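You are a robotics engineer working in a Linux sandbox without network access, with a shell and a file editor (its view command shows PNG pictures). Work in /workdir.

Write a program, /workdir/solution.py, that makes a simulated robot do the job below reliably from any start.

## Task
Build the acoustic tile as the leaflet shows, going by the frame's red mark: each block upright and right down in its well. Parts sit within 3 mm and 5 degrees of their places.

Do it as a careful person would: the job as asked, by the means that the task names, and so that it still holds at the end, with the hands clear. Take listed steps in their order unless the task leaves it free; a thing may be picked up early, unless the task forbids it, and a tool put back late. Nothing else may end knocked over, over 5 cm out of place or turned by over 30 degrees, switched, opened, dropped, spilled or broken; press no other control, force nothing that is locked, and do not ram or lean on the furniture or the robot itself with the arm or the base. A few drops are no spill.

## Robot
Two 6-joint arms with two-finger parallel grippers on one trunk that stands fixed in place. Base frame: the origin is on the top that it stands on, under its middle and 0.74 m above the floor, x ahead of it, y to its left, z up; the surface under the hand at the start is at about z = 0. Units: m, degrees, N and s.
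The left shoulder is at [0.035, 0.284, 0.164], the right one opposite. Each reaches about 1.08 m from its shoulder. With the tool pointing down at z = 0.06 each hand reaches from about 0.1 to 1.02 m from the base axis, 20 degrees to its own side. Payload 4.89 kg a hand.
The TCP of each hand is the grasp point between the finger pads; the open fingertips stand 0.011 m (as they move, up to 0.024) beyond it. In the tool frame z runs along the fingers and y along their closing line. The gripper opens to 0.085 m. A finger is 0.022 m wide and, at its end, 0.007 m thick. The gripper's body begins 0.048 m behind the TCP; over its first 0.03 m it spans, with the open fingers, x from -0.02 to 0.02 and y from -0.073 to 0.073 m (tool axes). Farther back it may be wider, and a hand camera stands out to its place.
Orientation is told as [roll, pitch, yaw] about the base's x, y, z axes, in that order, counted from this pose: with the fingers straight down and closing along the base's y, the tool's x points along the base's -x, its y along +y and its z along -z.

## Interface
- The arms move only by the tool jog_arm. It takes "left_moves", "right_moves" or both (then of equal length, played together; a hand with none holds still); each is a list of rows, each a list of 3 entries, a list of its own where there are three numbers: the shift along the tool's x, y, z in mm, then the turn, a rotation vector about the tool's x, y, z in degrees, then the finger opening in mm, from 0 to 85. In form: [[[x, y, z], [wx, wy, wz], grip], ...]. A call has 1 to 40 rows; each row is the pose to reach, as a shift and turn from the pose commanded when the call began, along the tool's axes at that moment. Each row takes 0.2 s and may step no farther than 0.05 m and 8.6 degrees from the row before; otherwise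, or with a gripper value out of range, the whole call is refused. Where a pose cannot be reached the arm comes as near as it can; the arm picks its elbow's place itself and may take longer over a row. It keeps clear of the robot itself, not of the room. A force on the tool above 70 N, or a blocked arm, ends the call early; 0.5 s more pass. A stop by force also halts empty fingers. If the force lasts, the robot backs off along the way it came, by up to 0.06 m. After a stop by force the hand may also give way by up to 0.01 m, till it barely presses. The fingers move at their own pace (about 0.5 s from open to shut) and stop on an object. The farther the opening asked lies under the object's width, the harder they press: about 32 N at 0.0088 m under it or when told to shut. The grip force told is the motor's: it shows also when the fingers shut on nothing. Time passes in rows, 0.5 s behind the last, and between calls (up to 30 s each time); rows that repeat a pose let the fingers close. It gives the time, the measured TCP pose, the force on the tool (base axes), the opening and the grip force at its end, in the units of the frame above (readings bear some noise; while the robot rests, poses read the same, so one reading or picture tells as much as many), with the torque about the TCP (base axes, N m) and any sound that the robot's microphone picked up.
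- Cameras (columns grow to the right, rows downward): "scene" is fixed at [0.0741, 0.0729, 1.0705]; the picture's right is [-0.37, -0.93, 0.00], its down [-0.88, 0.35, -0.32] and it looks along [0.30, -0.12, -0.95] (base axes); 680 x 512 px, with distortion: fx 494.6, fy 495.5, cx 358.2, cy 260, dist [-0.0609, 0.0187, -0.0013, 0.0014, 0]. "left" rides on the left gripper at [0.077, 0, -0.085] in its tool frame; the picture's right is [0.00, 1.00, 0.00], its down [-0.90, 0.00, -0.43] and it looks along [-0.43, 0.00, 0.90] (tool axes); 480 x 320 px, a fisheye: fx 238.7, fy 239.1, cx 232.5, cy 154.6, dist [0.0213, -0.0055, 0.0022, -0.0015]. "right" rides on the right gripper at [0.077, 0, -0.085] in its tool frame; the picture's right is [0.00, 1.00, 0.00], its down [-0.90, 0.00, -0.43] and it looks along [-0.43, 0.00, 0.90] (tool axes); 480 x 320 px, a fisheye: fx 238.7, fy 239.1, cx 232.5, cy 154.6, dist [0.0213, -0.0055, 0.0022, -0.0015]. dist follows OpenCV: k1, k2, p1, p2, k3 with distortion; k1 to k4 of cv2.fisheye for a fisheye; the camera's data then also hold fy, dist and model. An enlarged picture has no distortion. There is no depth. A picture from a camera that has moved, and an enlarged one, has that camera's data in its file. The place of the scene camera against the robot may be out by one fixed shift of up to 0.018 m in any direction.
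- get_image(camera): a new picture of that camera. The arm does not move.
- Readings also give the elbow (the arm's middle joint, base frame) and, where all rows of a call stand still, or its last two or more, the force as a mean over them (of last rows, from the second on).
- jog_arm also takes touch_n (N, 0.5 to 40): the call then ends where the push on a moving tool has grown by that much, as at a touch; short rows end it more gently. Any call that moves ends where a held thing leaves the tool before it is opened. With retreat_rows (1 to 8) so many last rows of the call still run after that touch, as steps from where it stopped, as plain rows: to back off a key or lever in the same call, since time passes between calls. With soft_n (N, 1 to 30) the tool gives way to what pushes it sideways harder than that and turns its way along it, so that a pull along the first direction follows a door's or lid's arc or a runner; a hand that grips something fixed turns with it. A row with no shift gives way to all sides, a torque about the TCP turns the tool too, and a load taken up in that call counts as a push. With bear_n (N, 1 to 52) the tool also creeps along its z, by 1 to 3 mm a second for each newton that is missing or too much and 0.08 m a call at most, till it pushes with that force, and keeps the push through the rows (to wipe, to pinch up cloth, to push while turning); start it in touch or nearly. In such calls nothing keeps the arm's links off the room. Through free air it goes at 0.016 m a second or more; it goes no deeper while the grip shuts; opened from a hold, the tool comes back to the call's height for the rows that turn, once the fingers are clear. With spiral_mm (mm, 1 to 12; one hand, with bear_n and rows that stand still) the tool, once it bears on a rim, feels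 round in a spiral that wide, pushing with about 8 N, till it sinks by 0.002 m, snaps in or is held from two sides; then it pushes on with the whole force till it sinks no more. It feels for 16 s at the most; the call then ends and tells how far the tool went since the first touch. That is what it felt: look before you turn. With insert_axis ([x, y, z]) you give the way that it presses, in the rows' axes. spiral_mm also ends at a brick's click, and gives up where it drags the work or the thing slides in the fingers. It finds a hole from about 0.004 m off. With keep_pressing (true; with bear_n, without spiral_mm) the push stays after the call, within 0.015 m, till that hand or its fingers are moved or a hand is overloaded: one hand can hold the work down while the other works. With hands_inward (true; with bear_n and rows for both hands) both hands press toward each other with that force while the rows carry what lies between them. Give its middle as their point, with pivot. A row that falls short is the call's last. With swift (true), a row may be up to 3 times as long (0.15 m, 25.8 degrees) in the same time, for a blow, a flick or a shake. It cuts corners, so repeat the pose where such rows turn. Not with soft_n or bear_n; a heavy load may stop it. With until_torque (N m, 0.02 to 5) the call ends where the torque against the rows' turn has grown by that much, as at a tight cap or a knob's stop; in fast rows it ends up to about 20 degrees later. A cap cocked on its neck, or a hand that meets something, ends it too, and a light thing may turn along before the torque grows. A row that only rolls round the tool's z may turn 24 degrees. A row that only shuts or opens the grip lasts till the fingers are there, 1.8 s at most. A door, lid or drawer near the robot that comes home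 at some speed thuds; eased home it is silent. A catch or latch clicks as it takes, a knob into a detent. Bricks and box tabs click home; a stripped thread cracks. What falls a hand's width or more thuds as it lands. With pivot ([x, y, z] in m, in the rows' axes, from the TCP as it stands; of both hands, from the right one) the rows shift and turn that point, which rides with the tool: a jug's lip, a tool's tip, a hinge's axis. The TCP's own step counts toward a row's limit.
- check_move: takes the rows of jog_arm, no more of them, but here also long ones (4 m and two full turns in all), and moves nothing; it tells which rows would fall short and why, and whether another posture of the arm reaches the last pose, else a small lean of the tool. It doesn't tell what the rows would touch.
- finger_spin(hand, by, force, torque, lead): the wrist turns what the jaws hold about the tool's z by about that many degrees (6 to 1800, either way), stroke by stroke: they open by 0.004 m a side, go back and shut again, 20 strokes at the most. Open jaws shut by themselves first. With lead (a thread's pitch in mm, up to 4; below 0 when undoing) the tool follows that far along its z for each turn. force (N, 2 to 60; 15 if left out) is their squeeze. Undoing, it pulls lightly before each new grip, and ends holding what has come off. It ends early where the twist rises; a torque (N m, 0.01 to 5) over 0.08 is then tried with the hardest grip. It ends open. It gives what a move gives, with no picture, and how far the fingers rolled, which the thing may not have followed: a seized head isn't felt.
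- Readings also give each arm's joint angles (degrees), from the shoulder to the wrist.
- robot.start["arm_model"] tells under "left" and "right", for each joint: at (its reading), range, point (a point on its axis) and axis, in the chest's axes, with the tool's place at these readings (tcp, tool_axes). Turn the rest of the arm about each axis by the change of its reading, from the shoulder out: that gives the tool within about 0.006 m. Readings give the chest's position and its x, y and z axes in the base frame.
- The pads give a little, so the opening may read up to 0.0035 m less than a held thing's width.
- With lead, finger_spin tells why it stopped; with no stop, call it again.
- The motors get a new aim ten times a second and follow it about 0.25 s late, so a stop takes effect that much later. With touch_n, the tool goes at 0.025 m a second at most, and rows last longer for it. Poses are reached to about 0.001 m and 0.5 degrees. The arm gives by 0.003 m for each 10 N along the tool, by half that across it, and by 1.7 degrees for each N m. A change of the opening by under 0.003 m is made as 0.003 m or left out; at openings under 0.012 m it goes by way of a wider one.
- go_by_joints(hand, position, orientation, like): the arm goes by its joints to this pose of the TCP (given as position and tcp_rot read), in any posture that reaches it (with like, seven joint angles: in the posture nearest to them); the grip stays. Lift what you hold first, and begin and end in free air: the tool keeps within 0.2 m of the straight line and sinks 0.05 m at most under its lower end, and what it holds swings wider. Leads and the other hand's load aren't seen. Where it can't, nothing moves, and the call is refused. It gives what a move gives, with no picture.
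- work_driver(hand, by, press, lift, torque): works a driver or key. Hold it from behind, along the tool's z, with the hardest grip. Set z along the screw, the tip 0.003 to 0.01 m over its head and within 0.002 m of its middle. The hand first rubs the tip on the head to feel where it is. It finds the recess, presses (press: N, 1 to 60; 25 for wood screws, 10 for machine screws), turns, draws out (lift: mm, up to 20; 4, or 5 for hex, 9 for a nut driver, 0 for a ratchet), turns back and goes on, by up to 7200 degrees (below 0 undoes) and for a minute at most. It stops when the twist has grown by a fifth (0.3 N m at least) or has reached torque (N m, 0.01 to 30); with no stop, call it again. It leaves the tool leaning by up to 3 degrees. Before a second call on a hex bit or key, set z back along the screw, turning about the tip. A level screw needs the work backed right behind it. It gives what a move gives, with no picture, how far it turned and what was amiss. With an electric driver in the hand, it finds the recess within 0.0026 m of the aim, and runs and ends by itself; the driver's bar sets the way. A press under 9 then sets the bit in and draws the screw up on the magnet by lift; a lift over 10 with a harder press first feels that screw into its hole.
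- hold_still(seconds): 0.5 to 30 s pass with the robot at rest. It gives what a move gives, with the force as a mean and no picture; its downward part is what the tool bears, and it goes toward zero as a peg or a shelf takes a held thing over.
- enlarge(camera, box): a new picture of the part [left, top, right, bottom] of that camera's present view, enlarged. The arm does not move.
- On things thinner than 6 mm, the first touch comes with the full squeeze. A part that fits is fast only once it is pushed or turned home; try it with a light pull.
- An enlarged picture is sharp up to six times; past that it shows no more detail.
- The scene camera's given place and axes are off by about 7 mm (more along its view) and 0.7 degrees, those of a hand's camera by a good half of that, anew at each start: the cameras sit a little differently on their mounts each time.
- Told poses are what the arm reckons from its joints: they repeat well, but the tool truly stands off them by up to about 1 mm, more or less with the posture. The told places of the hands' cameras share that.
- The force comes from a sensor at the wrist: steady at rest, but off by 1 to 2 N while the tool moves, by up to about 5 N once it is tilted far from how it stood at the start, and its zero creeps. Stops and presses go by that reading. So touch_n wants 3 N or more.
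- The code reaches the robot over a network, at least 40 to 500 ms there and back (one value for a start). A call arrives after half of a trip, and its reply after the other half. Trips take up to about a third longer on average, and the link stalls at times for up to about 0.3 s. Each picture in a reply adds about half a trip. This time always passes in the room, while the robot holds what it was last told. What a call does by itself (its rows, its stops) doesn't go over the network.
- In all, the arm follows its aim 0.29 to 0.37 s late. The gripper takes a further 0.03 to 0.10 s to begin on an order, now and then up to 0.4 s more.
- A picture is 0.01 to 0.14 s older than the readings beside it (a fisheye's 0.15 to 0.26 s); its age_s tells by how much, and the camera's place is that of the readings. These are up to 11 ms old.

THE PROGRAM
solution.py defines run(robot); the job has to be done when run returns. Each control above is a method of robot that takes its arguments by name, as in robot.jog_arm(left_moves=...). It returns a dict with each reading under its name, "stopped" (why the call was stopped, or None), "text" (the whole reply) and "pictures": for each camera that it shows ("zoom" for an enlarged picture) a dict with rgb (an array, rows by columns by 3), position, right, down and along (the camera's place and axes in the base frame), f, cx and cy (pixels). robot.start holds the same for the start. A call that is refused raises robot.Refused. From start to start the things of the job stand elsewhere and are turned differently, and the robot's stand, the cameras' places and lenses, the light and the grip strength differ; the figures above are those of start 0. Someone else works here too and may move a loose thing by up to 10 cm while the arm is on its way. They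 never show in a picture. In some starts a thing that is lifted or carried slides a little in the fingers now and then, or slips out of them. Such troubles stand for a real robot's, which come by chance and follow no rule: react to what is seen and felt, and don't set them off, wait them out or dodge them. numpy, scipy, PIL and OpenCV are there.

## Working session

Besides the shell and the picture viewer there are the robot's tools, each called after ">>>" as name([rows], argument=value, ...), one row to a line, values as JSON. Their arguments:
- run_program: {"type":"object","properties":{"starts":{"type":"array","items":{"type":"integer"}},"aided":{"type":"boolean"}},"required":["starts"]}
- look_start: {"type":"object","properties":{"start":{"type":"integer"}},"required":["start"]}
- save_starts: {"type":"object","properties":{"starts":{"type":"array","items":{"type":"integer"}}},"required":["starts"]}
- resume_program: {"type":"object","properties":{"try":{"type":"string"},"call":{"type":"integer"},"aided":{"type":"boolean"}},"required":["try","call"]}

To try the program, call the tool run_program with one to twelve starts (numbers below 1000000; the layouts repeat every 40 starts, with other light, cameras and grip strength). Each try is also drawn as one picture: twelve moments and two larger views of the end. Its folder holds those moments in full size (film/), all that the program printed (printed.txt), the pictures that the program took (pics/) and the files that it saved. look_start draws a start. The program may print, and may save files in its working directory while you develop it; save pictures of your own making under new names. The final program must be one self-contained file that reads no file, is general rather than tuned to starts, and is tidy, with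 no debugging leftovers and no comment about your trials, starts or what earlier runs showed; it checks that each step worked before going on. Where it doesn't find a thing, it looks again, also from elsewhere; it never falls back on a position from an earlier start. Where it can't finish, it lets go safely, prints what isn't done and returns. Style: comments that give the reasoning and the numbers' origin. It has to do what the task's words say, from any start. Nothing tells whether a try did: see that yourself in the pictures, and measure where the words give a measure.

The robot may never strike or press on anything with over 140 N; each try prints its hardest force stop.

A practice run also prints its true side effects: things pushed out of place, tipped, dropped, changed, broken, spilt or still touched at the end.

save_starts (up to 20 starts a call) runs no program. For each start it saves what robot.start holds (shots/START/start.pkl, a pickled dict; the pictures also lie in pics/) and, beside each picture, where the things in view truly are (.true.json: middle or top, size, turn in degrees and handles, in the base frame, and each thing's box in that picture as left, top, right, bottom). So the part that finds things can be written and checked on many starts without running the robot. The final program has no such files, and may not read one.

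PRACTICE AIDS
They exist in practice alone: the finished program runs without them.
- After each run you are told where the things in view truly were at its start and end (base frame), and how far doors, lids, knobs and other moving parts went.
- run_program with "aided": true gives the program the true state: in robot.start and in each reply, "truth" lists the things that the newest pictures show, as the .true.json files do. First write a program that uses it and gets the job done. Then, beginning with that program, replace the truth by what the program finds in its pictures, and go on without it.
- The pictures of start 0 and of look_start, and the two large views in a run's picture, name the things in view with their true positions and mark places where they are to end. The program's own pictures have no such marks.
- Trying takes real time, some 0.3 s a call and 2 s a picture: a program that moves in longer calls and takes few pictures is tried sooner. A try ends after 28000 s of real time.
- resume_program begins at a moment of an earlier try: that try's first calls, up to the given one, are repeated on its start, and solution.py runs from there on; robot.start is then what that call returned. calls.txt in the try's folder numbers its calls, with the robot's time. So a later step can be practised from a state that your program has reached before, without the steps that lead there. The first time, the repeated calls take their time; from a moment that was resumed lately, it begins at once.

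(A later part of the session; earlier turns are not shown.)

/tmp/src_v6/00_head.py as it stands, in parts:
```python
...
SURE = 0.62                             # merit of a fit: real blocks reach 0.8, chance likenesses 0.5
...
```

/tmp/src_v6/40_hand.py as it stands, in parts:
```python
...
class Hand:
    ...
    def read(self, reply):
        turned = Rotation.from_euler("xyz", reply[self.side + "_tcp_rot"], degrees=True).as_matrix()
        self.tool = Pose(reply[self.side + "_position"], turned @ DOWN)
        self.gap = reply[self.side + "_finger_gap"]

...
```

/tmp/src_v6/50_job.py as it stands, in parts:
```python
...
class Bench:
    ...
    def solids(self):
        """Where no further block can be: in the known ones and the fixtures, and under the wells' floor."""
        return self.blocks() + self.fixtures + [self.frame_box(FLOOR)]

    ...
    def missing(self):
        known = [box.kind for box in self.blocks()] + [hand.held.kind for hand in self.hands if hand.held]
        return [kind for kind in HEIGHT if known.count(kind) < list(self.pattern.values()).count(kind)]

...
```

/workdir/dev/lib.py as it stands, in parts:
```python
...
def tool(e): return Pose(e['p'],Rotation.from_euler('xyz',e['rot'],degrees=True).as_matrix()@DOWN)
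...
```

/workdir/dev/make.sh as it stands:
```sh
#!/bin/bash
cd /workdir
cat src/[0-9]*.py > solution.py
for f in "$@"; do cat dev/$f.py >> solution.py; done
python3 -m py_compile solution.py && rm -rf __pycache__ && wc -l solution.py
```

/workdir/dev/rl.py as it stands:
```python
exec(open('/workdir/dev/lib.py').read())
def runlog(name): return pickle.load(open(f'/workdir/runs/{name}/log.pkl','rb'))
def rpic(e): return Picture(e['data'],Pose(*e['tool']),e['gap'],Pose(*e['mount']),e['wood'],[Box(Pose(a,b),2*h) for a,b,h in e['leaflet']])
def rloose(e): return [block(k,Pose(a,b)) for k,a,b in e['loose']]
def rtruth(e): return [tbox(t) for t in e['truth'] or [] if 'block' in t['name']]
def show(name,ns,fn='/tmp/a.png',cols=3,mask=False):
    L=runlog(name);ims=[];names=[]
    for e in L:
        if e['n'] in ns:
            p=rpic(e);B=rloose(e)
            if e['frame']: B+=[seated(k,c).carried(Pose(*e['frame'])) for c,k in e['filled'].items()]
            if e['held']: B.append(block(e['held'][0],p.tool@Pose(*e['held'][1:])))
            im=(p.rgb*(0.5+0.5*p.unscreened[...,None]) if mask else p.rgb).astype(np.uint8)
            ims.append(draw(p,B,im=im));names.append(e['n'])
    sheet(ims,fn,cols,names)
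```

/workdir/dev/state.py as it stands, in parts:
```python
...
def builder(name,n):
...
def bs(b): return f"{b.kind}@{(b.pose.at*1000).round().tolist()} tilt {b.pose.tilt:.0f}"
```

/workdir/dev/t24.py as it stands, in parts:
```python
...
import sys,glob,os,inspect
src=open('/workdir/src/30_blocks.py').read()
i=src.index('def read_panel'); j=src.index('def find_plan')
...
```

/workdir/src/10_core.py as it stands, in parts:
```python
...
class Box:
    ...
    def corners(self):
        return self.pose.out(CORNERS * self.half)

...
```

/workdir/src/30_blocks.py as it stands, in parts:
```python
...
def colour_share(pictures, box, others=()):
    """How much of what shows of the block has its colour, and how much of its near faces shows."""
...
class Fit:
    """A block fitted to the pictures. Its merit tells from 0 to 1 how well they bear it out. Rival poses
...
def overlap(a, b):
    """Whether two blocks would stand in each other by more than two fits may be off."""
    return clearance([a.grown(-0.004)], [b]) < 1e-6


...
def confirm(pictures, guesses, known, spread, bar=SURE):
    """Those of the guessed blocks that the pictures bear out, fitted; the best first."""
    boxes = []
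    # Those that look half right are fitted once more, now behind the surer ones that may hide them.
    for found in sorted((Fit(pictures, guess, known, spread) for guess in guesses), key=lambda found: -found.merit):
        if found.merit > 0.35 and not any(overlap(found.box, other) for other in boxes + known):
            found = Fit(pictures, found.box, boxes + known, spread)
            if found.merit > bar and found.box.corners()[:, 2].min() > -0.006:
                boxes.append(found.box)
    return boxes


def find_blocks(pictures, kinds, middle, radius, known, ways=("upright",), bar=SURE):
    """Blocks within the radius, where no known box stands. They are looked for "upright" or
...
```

```bash
cd /workdir && cat dev/state.py; grep -n "#32[0-9]\]\|#31[0-9]\]" runs/015_start29/dbg.txt | cut -c1-220; grep -n "#9[0-9]\]\|#8[0-9]\]" runs/015_start35/dbg.txt | cut -c1-220
```

```text
exec(open('/workdir/dev/rl.py').read())
PAT=dict(zip(CELLS,[{'cr':'cream','bl':'blue','or':'orange','br':'brown'}[k] for k in 'cr bl or br br or bl cr or br cr bl bl cr br or'.split()]))
class Fake:
    def __init__(s,st): s.start=st
def builder(name,n):
    L=runlog(name);i=int(np.argmin([abs(e['n']-n) for e in L]));e=L[i]
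    B=Builder(Fake(pickle.load(open('/workdir/shots/0/start.pkl','rb'))));B.pattern=PAT;B.frame=Pose(*e['frame']);B.filled=dict(e['filled']);B.loose=rloose(e)
    B.leaflet=[Box(Pose(a,b),2*h) for a,b,h in e['leaflet']]
    for s in L[:16]:
        if abs(s['tool'][0][2]-0.3)<0.02 and abs(s['tool'][0][1]-B.frame.at[1])>0.25: B.fixtures+=[b for b in find_clutter(rpic(s)) if b.distance(B.frame.at)>FRAME/2 and b.half[:2].min()>0.04]
    B.spare_places=[b.pose.at*(1,1,0)+TRAY*UP for b in rloose([s for s in L if s['n']>34][0])]+list(B.frame.out(lattice((-0.06,0,0.06),(-0.142,0.142),[0])))+list(B.frame.out(lattice([-0.145],(-0.07,0.07),[0])))
    B.in_reach=lambda g:True
    return B,L,i
def bs(b): return f"{b.kind}@{(b.pose.at*1000).round().tolist()} tilt {b.pose.tilt:.0f}"
103:[ 496.5 #314]   picked 0.04
104:[ 500.0 #316] SOUND heard thud
105:[ 501.6 #317] FORCED SLIP at [382.1, -150.7, 214.7] brown
106:[ 502.5 #318]   SLIPPED [372.4, -77.6, 215.0]
107:[ 502.5 #318] SEARCH ['brown'] [ 0.3724 -0.0776  0.215 ]
108:[ 504.5 #321]   discover 1 0.6s [] []
109:[ 509.4 #324]   discover 2 3.0s ['brown@[387.4, -136.0, 36.0] tilt66.2 yaw-176 ERR[-0.6, -0.0, -0.0] truetilt 66'] []
110:[ 509.4 #324] SEARCHED, missing []
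111:[ 509.4 #325] plan  6.9s right brown@[387.4, -136.0, 36.0] tilt66.2 yaw-176 cost 6.6 tilt 22 yaw 94 open 52 held [0.0, 0.0, 23.3]
25:[ 152.2 #80] plan  2.5s right cream@[263.0, -389.8, 18.4] tilt0.0 yaw85 cost 7.7 tilt 22 yaw -5 open 56 held [0.0, -0.0, 29.0]
26:[ 168.1 #87]   picked 0.0399
27:[ 171.4 #89] SOUND heard thud
28:[ 173.2 #90] FORCED SLIP at [278.7, -264.6, 163.1] cream
29:[ 174.4 #91]   SLIPPED [280.5, -192.9, 162.3]
30:[ 174.4 #91] SEARCH ['cream'] [ 0.2805 -0.1929  0.1623]
31:[ 177.1 #94]   discover 1 0.6s ['cream@[266.3, -300.6, 18.3] tilt0.0 yaw0 ERR[0.3, -0.6, -1.7] truetilt 0'] []
32:[ 177.1 #94] SEARCHED, missing []
33:[ 177.1 #95] plan  0.2s right cream@[266.3, -300.6, 18.3] tilt0.0 yaw0 cost 2.3 tilt 0 yaw 0 open 56 held [0.0, 0.0, 24.6]
```

```bash
cd /workdir && cat > dev/t28.py <<'E'
exec(open('/workdir/dev/state.py').read())
name,seq,kind,way=sys.argv[1],eval(sys.argv[2]),sys.argv[3],sys.argv[4]
B,L,i=builder(name,seq[-1]);P=[rpic(e) for e in L if e['n'] in seq]
import builtins
G=[]
oc=confirm
def spy(pictures,guesses,known,spread,bar=SURE):
    G.append((guesses,known,spread,bar));return oc(pictures,guesses,known,spread,bar)
globals()['confirm']=spy
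print(B.missing())
r=find_blocks(P,[kind],P[-1].tool.at*(1,1,0),0.16,B.solids(),(way,))
print([bs(b) for b in r])
guesses,known,spread,bar=G[0]
tr=np.array(eval(sys.argv[5]))
for g in guesses:
    if np.linalg.norm(g.pose.at-tr)<0.03:
        f=Fit(P,g,known,spread);o=[f'{bs(g)} -> {bs(f.box)} m{f.merit:.2f} s{f.support:.0f}']
        for k in range(3):
            f=Fit(P,f.box,known,spread);o.append(f'{bs(f.box)} m{f.merit:.2f}')
        print(' | '.join(o), colour_share(P,f.box,known))
E
python3 dev/t28.py 015_start29 [321,324] brown anyhow [0.387,-0.136,0.036]; python3 dev/t28.py 015_start35 [94] cream upright [0.266,-0.3,0.018]
```

```text
['brown']
[]
brown@[393.0, -114.0, 20.0] tilt 15 -> brown@[392.0, -111.0, 24.0] tilt 17 m0.60 s7 | brown@[391.0, -110.0, 23.0] tilt 16 m0.62 | brown@[391.0, -110.0, 23.0] tilt 17 m0.59 | brown@[391.0, -110.0, 23.0] tilt 17 m0.59 (np.float64(0.8181445465655726), np.float64(1.0))
brown@[389.0, -114.0, 55.0] tilt 45 -> brown@[388.0, -112.0, 56.0] tilt 44 m0.38 s-13 | brown@[387.0, -112.0, 56.0] tilt 44 m0.38 | brown@[387.0, -113.0, 56.0] tilt 44 m0.38 | brown@[387.0, -113.0, 56.0] tilt 45 m0.44 (np.float64(0.6683410317365437), np.float64(0.9583333333333334))
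brown@[389.0, -122.0, 25.0] tilt 45 -> brown@[389.0, -130.0, 31.0] tilt 57 m0.65 s15 | brown@[387.0, -136.0, 36.0] tilt 66 m1.00 | brown@[387.0, -136.0, 36.0] tilt 66 m1.00 | brown@[387.0, -136.0, 36.0] tilt 66 m1.00 (np.float64(0.849034822969762), np.float64(1.0))
brown@[389.0, -122.0, 25.0] tilt 45 -> brown@[390.0, -125.0, 22.0] tilt 51 m0.47 s-3 | brown@[390.0, -123.0, 23.0] tilt 48 m0.46 | brown@[391.0, -123.0, 21.0] tilt 50 m0.46 | brown@[391.0, -122.0, 18.0] tilt 49 m0.53 (np.float64(0.8486315947791966), np.float64(0.875))
brown@[393.0, -126.0, 20.0] tilt 15 -> brown@[393.0, -133.0, 22.0] tilt 20 m0.45 s-4 | brown@[391.0, -131.0, 30.0] tilt 13 m0.56 | brown@[391.0, -132.0, 31.0] tilt 16 m0.52 | brown@[391.0, -133.0, 31.0] tilt 16 m0.55 (np.float64(0.7935654508315116), np.float64(1.0))
brown@[385.0, -162.0, 35.0] tilt 30 -> brown@[385.0, -160.0, 37.0] tilt 26 m0.33 s-14 | brown@[384.0, -159.0, 34.0] tilt 22 m0.41 | brown@[384.0, -159.0, 33.0] tilt 22 m0.37 | brown@[385.0, -159.0, 32.0] tilt 22 m0.36 (np.float64(0.7090375859973471), np.float64(1.0))
brown@[397.0, -126.0, 20.0] tilt 60 -> brown@[395.0, -131.0, 21.0] tilt 66 m0.44 s-8 | brown@[394.0, -132.0, 26.0] tilt 66 m0.46 | brown@[394.0, -132.0, 26.0] tilt 64 m0.44 | brown@[394.0, -132.0, 26.0] tilt 64 m0.43 (np.float64(0.7302622652593277), np.float64(0.9583333333333334))
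brown@[393.0, -122.0, 20.0] tilt 75 -> brown@[395.0, -126.0, 14.0] tilt 85 m0.31 s-17 | brown@[395.0, -126.0, 13.0] tilt 87 m0.33 | brown@[393.0, -130.0, 21.0] tilt 86 m0.38 | brown@[392.0, -131.0, 21.0] tilt 81 m0.32 (np.float64(0.8272202124036308), np.float64(1.0))
brown@[389.0, -114.0, 55.0] tilt 30 -> brown@[389.0, -113.0, 51.0] tilt 29 m0.39 s-10 | brown@[389.0, -113.0, 50.0] tilt 29 m0.36 | brown@[389.0, -113.0, 50.0] tilt 29 m0.38 | brown@[388.0, -113.0, 50.0] tilt 29 m0.35 (np.float64(0.6179381315586017), np.float64(1.0))
brown@[397.0, -126.0, 20.0] tilt 30 -> brown@[394.0, -123.0, 25.0] tilt 28 m0.28 s-20 | brown@[394.0, -124.0, 26.0] tilt 30 m0.36 | brown@[394.0, -123.0, 24.0] tilt 29 m0.32 | brown@[394.0, -121.0, 24.0] tilt 27 m0.34 (np.float64(0.7939513695494486), np.float64(1.0))
brown@[393.0, -118.0, 55.0] tilt 15 -> brown@[390.0, -116.0, 54.0] tilt 16 m0.39 s-9 | brown@[388.0, -117.0, 54.0] tilt 15 m0.45 | brown@[389.0, -118.0, 52.0] tilt 14 m0.47 | brown@[389.0, -118.0, 53.0] tilt 14 m0.48 (np.float64(0.6869024620619489), np.float64(1.0))
['cream']
['cream@[266.0, -301.0, 18.0] tilt 0']
cream@[265.0, -300.0, 17.0] tilt 0 -> cream@[266.0, -301.0, 18.0] tilt 0 m0.80 s14 | cream@[266.0, -301.0, 18.0] tilt 0 m0.80 | cream@[266.0, -301.0, 18.0] tilt 0 m0.80 | cream@[266.0, -300.0, 19.0] tilt 0 m0.80 (np.float64(0.772424523855377), np.float64(1.0))
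cream@[265.0, -300.0, 17.0] tilt 0 -> cream@[266.0, -301.0, 18.0] tilt 0 m0.80 s14 | cream@[266.0, -301.0, 18.0] tilt 0 m0.80 | cream@[266.0, -300.0, 18.0] tilt 0 m0.80 | cream@[266.0, -300.0, 19.0] tilt 0 m0.80 (np.float64(0.7712850575047455), np.float64(1.0))
cream@[265.0, -284.0, 17.0] tilt 0 -> cream@[266.0, -281.0, 18.0] tilt 0 m0.38 s-5 | cream@[266.0, -279.0, 17.0] tilt 0 m0.39 | cream@[265.0, -277.0, 18.0] tilt 0 m0.53 | cream@[265.0, -272.0, 18.0] tilt 0 m0.41 (np.float64(0.3066315730754558), np.float64(0.53125))
cream@[269.0, -312.0, 17.0] tilt 0 -> cream@[267.0, -311.0, 18.0] tilt 0 m0.47 s-2 | cream@[266.0, -311.0, 18.0] tilt 0 m0.47 | cream@[266.0, -310.0, 18.0] tilt 0 m0.47 | cream@[266.0, -310.0, 18.0] tilt 0 m0.47 (np.float64(0.7208825094151654), np.float64(1.0))
cream@[265.0, -280.0, 17.0] tilt 0 -> cream@[268.0, -278.0, 18.0] tilt 0 m0.37 s-4 | cream@[268.0, -275.0, 18.0] tilt 0 m0.50 | cream@[267.0, -274.0, 18.0] tilt 0 m0.37 | cream@[266.0, -270.0, 18.0] tilt 0 m0.30 (np.float64(0.251500660359104), np.float64(0.6666666666666666))
cream@[273.0, -308.0, 17.0] tilt 0 -> cream@[271.0, -310.0, 18.0] tilt 0 m0.34 s-8 | cream@[270.0, -311.0, 18.0] tilt 0 m0.37 | cream@[270.0, -311.0, 18.0] tilt 0 m0.37 | cream@[270.0, -311.0, 18.0] tilt 0 m0.37 (np.float64(0.7668698744509471), np.float64(1.0))
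cream@[253.0, -284.0, 17.0] tilt 0 -> cream@[256.0, -284.0, 17.0] tilt 0 m0.22 s-11 | cream@[256.0, -285.0, 17.0] tilt 0 m0.17 | cream@[258.0, -286.0, 17.0] tilt 0 m0.26 | cream@[258.0, -286.0, 17.0] tilt 0 m0.25 (np.float64(0.4469029854390354), np.float64(1.0))
```

```bash
cd /workdir && python3 - <<'E'
p='src/30_blocks.py'
s=open(p).read()
old="""        if found.merit > 0.35 and not any(overlap(found.box, other) for other in boxes + known):
            found = Fit(pictures, found.box, boxes + known, spread)
            if found.merit > bar and found.box.corners()[:, 2].min() > -0.006:
                boxes.append(found.box)
"""
new="""        if found.merit > 0.35 and not any(overlap(found.box, other) for other in boxes):
            found = Fit(pictures, found.box, boxes + known, spread)
            if (found.merit > bar and found.box.corners()[:, 2].min() > -0.006
                    and not any(overlap(found.box, other) for other in boxes + known)):
                boxes.append(found.box)
"""
assert old in s
s=s.replace(old,new)
open(p,'w').write(s)
E
time python3 dev/t23.py 015 014; ls dev/t2[0-7].py; head -20 dev/t22.py
```

```text
014_start17 [390, 393] ['WRONG brown@[493.0, -212.0, 22.0] tilt 90 err 6 true tilt 86'] 1.2s | was ['brown tilt90.0 yaw71 ERR[3.3, -1.4, -5.2] truetilt 86'] []
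014_start17 [399] nothing 0.7s | was ['brown tilt90.0 yaw69 ERR[3.8, -0.8, -4.2] truetilt 86'] []
014_start17 [405] nothing 0.7s | was ['brown tilt90.0 yaw69 ERR[3.9, -0.9, -4.1] truetilt 86'] []
014_start20 [55] nothing 0.6s | was ['cream tilt0.0 yaw55 ERR[133.3, -149.8, -2.3] truetilt 0', 'cream tilt0.0 yaw-4 ERR[0.9, 
014_start20 [294] ['WRONG blue@[341.0, -264.0, 23.0] tilt 90 err 6 true tilt 95'] 0.8s | was ['blue tilt90.0 yaw92 ERR[3.0, -2.9, -5.0] truetilt 95'] []
014_start21 [284] nothing 0.9s | was ['blue tilt0.0 yaw48 ERR[0.9, -16.8, 8.8] truetilt 95'] []
014_start21 [290] ['WRONG blue@[335.0, 195.0, 23.0] tilt 90 err 7 true tilt 95'] 0.7s | was ['blue tilt90.0 yaw137 ERR[2.7, 0.6, -5.9] truetilt 95'] []
014_start21 [333] nothing 0.9s | was ['blue tilt90.0 yaw137 ERR[2.9, -0.8, -6.9] truetilt 95'] []
014_start21 [339] nothing 1.0s | was ['blue tilt90.0 yaw136 ERR[2.9, -0.8, -6.8] truetilt 95'] []
014_start21 [409, 412] nothing 3.8s | was ['brown tilt14.4 yaw14 ERR[-37.0, -60.8, 109.3] truetilt 86'] []
014_start23 [290] nothing 0.3s | was ['blue tilt0.0 yaw31 ERR[0.5, -0.9, 2.7] truetilt 0'] []
014_start23 [293] nothing 0.2s | was ['blue tilt0.0 yaw30 ERR[6.8, 3.8, 2.4] truetilt 0'] []
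014_start23 [296] nothing 0.2s | was ['blue tilt0.0 yaw33 ERR[-0.5, -0.0, 2.5] truetilt 0'] []
014_start23 [299] nothing 0.2s | was ['blue tilt0.0 yaw32 ERR[0.6, 0.2, 2.5] truetilt 0'] []
014_start7 [288, 291] nothing 2.4s | was ['blue tilt48.2 yaw177 ERR[19.8, 68.2, 85.4] truetilt 90'] []
015_start30 [225, 228] nothing 2.3s | was ['orange tilt0.7 yaw79 ERR[-0.2, -0.3, -0.5] truetilt 0'] []
015_start32 [271] ['WRONG blue@[370.0, -203.0, 24.0] tilt 90 err 5 true tilt 96'] 0.4s | was ['blue tilt90.0 yaw97 ERR[-0.5, -1.3, -5.3] truetilt 96'] []
015_start34 [173] nothing 0.5s | was ['orange tilt0.0 yaw-6 ERR[-1.1, -0.5, -1.9] truetilt 0'] []
015_start34 [173, 176] ['WRONG cream@[184.0, -253.0, 19.0] tilt 0 err 7 true tilt 17'] 0.5s | was ['cream tilt0.0 yaw42 ERR[0.6, -2.7, -5.6] truetilt 17'] []
015_start35 [94] nothing 0.8s | was ['cream tilt0.0 yaw0 ERR[0.3, -0.6, -1.7] truetilt 0'] []
015_start38 [159, 162] ['WRONG orange@[240.0, -171.0, 30.0] tilt 0 err 297 true tilt -1'] 2.9s | was ['orange tilt0.6 yaw10 ERR[-22.9, -41.6, 1.7] truetilt 0'] []
015_start38 [420] ['WRONG brown@[356.0, -117.0, 23.0] tilt 90 err 5 true tilt 93'] 0.6s | was ['brown tilt90.0 yaw124 ERR[1.3, 0.3, -5.1] truetilt 93'] []
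dev/t20.py
dev/t21.py
dev/t22.py
dev/t23.py
dev/t24.py
dev/t25.py
dev/t26.py
dev/t27.py
# margins of every visual check on logged runs
exec(open('/workdir/dev/rl.py').read())
import os,re,collections
R=collections.defaultdict(list)
for d in sorted(sum([glob.glob(f'/workdir/runs/{a}*') for a in sys.argv[1:]],[])):
    name=os.path.basename(d);L=runlog(name);cnt=collections.Counter()
    for i,e in enumerate(L):
        if not e['frame'] or not e['truth']: continue
        F=Pose(*e['frame']);fb=Box(F@Pose(RIM/2*UP),(FRAME,FRAME,RIM));tr=[t for t in e['truth'] if 'block' in t['name']]
        T=rtruth(e);tool_=Pose(*e['tool'])
        if e['n'] in (21,34) and i<10:
            p=rpic(e);cl=[b for b in find_clutter(p) if b.distance(F.at)>FRAME/2 and b.half[:2].min()>0.04]
            G=find_blocks([p],HEIGHT,p.tool.at,0.25,[Box(F@Pose(FLOOR/2*UP),(FRAME,FRAME,FLOOR))]+cl)
            for g in G:
                dd=min(np.linalg.norm(t.pose.at-g.pose.at) for t in T if t.kind==g.kind)
                if dd>0.006: print('FALSE',name,e['n'],g.kind,g.pose.at.round(3))
                else: R['survey',g.kind].append((fit_block([p],g,[o for o in G if o is not g],LEVEL,(0.0015,))[1],name,e['n']))
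            for t in T:
                if abs(t.pose.at[1]-p.tool.at[1])<0.2 and not any(np.linalg.norm(t.pose.at-g.pose.at)<0.006 for g in G): print('MISS',name,e['n'],t.kind,t.pose.at.round(3))
            continue
real	2m35.545s
user	2m34.429s
sys	0m4.019s
```

```bash
cd /workdir && cp -r src /tmp/src_v7 && dev/make.sh debug drops && cat dev/drops.py && cat dev/debug.py | head -120
```

```text
1501 solution.py


# ================================================================ DEV ONLY: deliberate slips
_ST["limit"] = 1500
_rng = np.random.default_rng()
_plan = {"todo": set(), "n": 0}
def _pd_before(s, hand, aside):
    if not _plan["n"]: _plan["todo"] = {int(4 * k + _rng.integers(4)) for k in range(4)}
    _plan["n"] += 1
    if len(s.filled) in _plan["todo"]:
        _plan["todo"].discard(len(s.filled)); _plan["armed"] = True
_wrap(Builder, "put_down", None, _pd_before)
_follow = Hand.follow
def _slip(h, path, opening=None, **k):
    if not _plan.pop("armed", False): return _follow(h, path, opening, **k)
    path = path[:36]; cut = int(_rng.integers(0, len(path))); part = (path + path[-1:] * 3)[:cut + 3]
    rows = h.rows(part)
    for row in rows[h.side + "_moves"][cut:]: row[2] += 25.0
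    h.read(h.robot.jog_arm(**rows)); h.set_fingers(h.opening); _p("FORCED SLIP at", _mm(part[cut].at), h.held.kind)
    return False
Hand.follow = _slip


# ================================================================ DEV ONLY
import pickle as _pk, time as _time, traceback as _tb
np.set_printoptions(suppress=True, linewidth=200)
_LOG, _ST = [], {"clock": 0, "truth": None, "n": 0}
def _mm(v): return np.round(np.asarray(v) * 1000, 1).tolist()
_F = open("dbg.txt", "w")
def _p(*a): print(f"[{_ST['clock']:6.1f} #{_ST['n']}]", *a, flush=True, file=_F)
def _b(b): return b and f"{b.kind}@{_mm(b.pose.at)} tilt{b.pose.tilt:.1f} yaw{heading(b.pose.axes[:,0]):.0f}"
def _true(b):
    T = [t for t in (_ST["truth"] or []) if t["name"].startswith(b.kind)]
    if not T: return ""
    t = min(T, key=lambda t: np.linalg.norm(t["centre"] - b.pose.at))
    return f" ERR{_mm(b.pose.at - t['centre'])} truetilt {t.get('tilt')}"
class _Robot:
    def __init__(s, r): s._r = r; s.start = r.start; s.Refused = r.Refused
    def __getattr__(s, n):
        def f(**k):
            r = getattr(s._r, n)(**k); _ST["n"] += 1
            _ST["clock"] = r.get("clock", _ST["clock"]); _ST["last"] = r
            if _ST["clock"] > _ST.get("limit", 1000): raise RuntimeError("DEV ABORT")
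            if r.get("truth") and r.get("pictures"): _ST["truth"] = r["truth"]
            if n == "check_move" and ("would fall short" in r["text"] or not _ST.get("ck")): _ST["ck"] = 1; _p("check:", r["text"][:170])
            if n == "jog_arm":
                side = "left" if "left_moves" in k else "right"
                if r["stopped"] and ("as much as was asked" not in r["stopped"] or not _ST.get("lowering")): _p("STOP", r["stopped"][:130], r[side + "_position"], r[side + "_contact_force"], r[side + "_finger_gap"])
                for key in r:
                    if "sound" in key or "heard" in key: _p("SOUND", key, r[key])
            return r
        return f
def _wrap(owner, name, after=None, before=None):
    old = getattr(owner, name) if owner else globals()[name]
    def new(*a, **k):
        if before: before(*a, **k)
        t = _time.process_time(); out = old(*a, **k); _ST["dt"] = _time.process_time() - t
        if after: after(out, *a, **k)
        return out
    if owner: setattr(owner, name, new)
    else: globals()[name] = new
def _look(p, self, hand, part):
    _LOG.append(dict(n=_ST["n"], side=hand.side, data=_ST["last"]["pictures"]["zoom"], tool=(hand.tool.at, hand.tool.axes), gap=hand.gap,
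        mount=(hand.mount.at, hand.mount.axes), wood=hand.wood, truth=_ST["last"].get("truth"), filled=dict(self.filled),
        frame=self.frame and (self.frame.at, self.frame.axes), loose=[(b.kind, b.pose.at.copy(), b.pose.axes) for b in self.loose],
        held=hand.held and (hand.held.kind, hand.held.pose.at.copy(), hand.held.pose.axes), leaflet=[(b.pose.at, b.pose.axes, b.half) for b in self.leaflet]))
_wrap(Bench, "look", _look)
_wrap(Hand, "follow", lambda ok, h, path, *a, **k: ok or _ST["last"]["stopped"] or _p("SHORT", _mm(h.tool.at - path[-1].at), _ST["last"]["text"][:200]))
_wrap(Bench, "calibrate", lambda o, s, h: _p("calibrated", h.side, _mm(h.mount.at), h.wood.round(), "frame", _mm(s.frame.at), round(heading(s.frame.axes[:, 0]), 1)))
_wrap(Bench, "find_frame", lambda o, s, h: _p("find_frame", _mm(s.frame.at), round(heading(s.frame.axes[:, 0]), 1)))
_wrap(Bench, "survey", lambda o, s: _p("survey", len(s.loose), "missing", s.missing(), " ".join(s.pattern[c][:2] for c in CELLS), "clutter", len(s.fixtures) - 3))
_wrap(Bench, "search", lambda o, s: _p("SEARCHED, missing", s.missing()), lambda s: _p("SEARCH", s.missing(), s.last_seen))
def _disc_before(s, *a): _ST["known"] = (list(s.loose), dict(s.filled))
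_wrap(Bench, "discover", lambda o, s, pics, spot: _p("  discover", len(pics), f"{_ST['dt']:.1f}s", [_b(b) + _true(b) for b in s.loose if b not in _ST["known"][0]], [c for c in s.filled if c not in _ST["known"][1]]), _disc_before)
def _rev(o, s, pics):
    gone = [_b(b) for b in _ST["known"][0] if b not in s.loose]
    if gone: _p("  GONE", gone)
_wrap(Bench, "review", _rev, _disc_before)
_wrap(Builder, "grip_for", lambda g, s, boxes, aside=False: boxes and _p("plan", "ASIDE" if aside else "", f"{_ST['dt']:.1f}s", g and f"{g.hand.side} {_b(g.box)} cost {g.cost:.1f} tilt {g.pose.tilt:.0f} yaw {g.hand.attitude(g.pose)[1]:.0f} open {g.opening*1000:.0f} held {_mm(g.held.pose.at)}"))
_wrap(Builder, "pick", lambda ok, s, g, aside: _p("  picked" if ok else "  PICK FAILED", g.hand.gap))
def _held(b, p, box):
    _p("  held", b and f"moved {_mm((b.pose.at - box.pose.at) @ p.tool.axes)} turn {angle_between(b.pose.axes, box.pose.axes):.1f} merit {Fit([p], b, [], (1e-4,1e-4,0,0,0,0), (0.0015,)).merit:.2f} in tool {_mm(p.tool.into(b.pose.at))}" + _true(b))
_wrap(None, "find_held", _held)
def _sf_before(s, p, others):
    pose, share, seen = fit([p], s.frame, frame_model(s.filled, others), (0.004, 0.004, 0.001, 0, 0, 1.5))
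    _p("  frame", _mm(pose.at), round(heading(pose.axes[:, 0]), 1), f"share {share:.2f} seen {seen}")
_wrap(Builder, "see_frame", None, _sf_before)
_wrap(Builder, "lower", lambda *a: _ST.update(lowering=0), lambda *a: _ST.update(lowering=1))
_wrap(Builder, "lower", lambda short, s, h, goal: _p("  lowered", _mm(h.tool.at - goal.at), f"{angle_between(h.tool.axes, goal.axes):.1f}", _ST["last"][h.side + "_contact_force"], h.gap))
_wrap(Builder, "check_placed", lambda o, s, h, b, c: _p("  let go;", c, "" if c else _b(b), "filled", len(s.filled), "loose", len(s.loose), "MISSING" if s.missing() else "", s.missing() or ""))
_wrap(Builder, "still_held", lambda ok, s, h: ok or _p("  SLIPPED", _mm(s.last_seen)))
_wrap(Builder, "inspect", lambda o, s: _p("inspected", len(s.filled)))
_run = run
def run(robot):
    t = _time.time()
    try: _run(_Robot(robot))
    except Exception: _tb.print_exc(file=__import__("sys").stdout)
    finally: _pk.dump(_LOG, open("log.pkl", "wb")); _p("real", round(_time.time() - t), "cpu", round(_time.process_time()))
```

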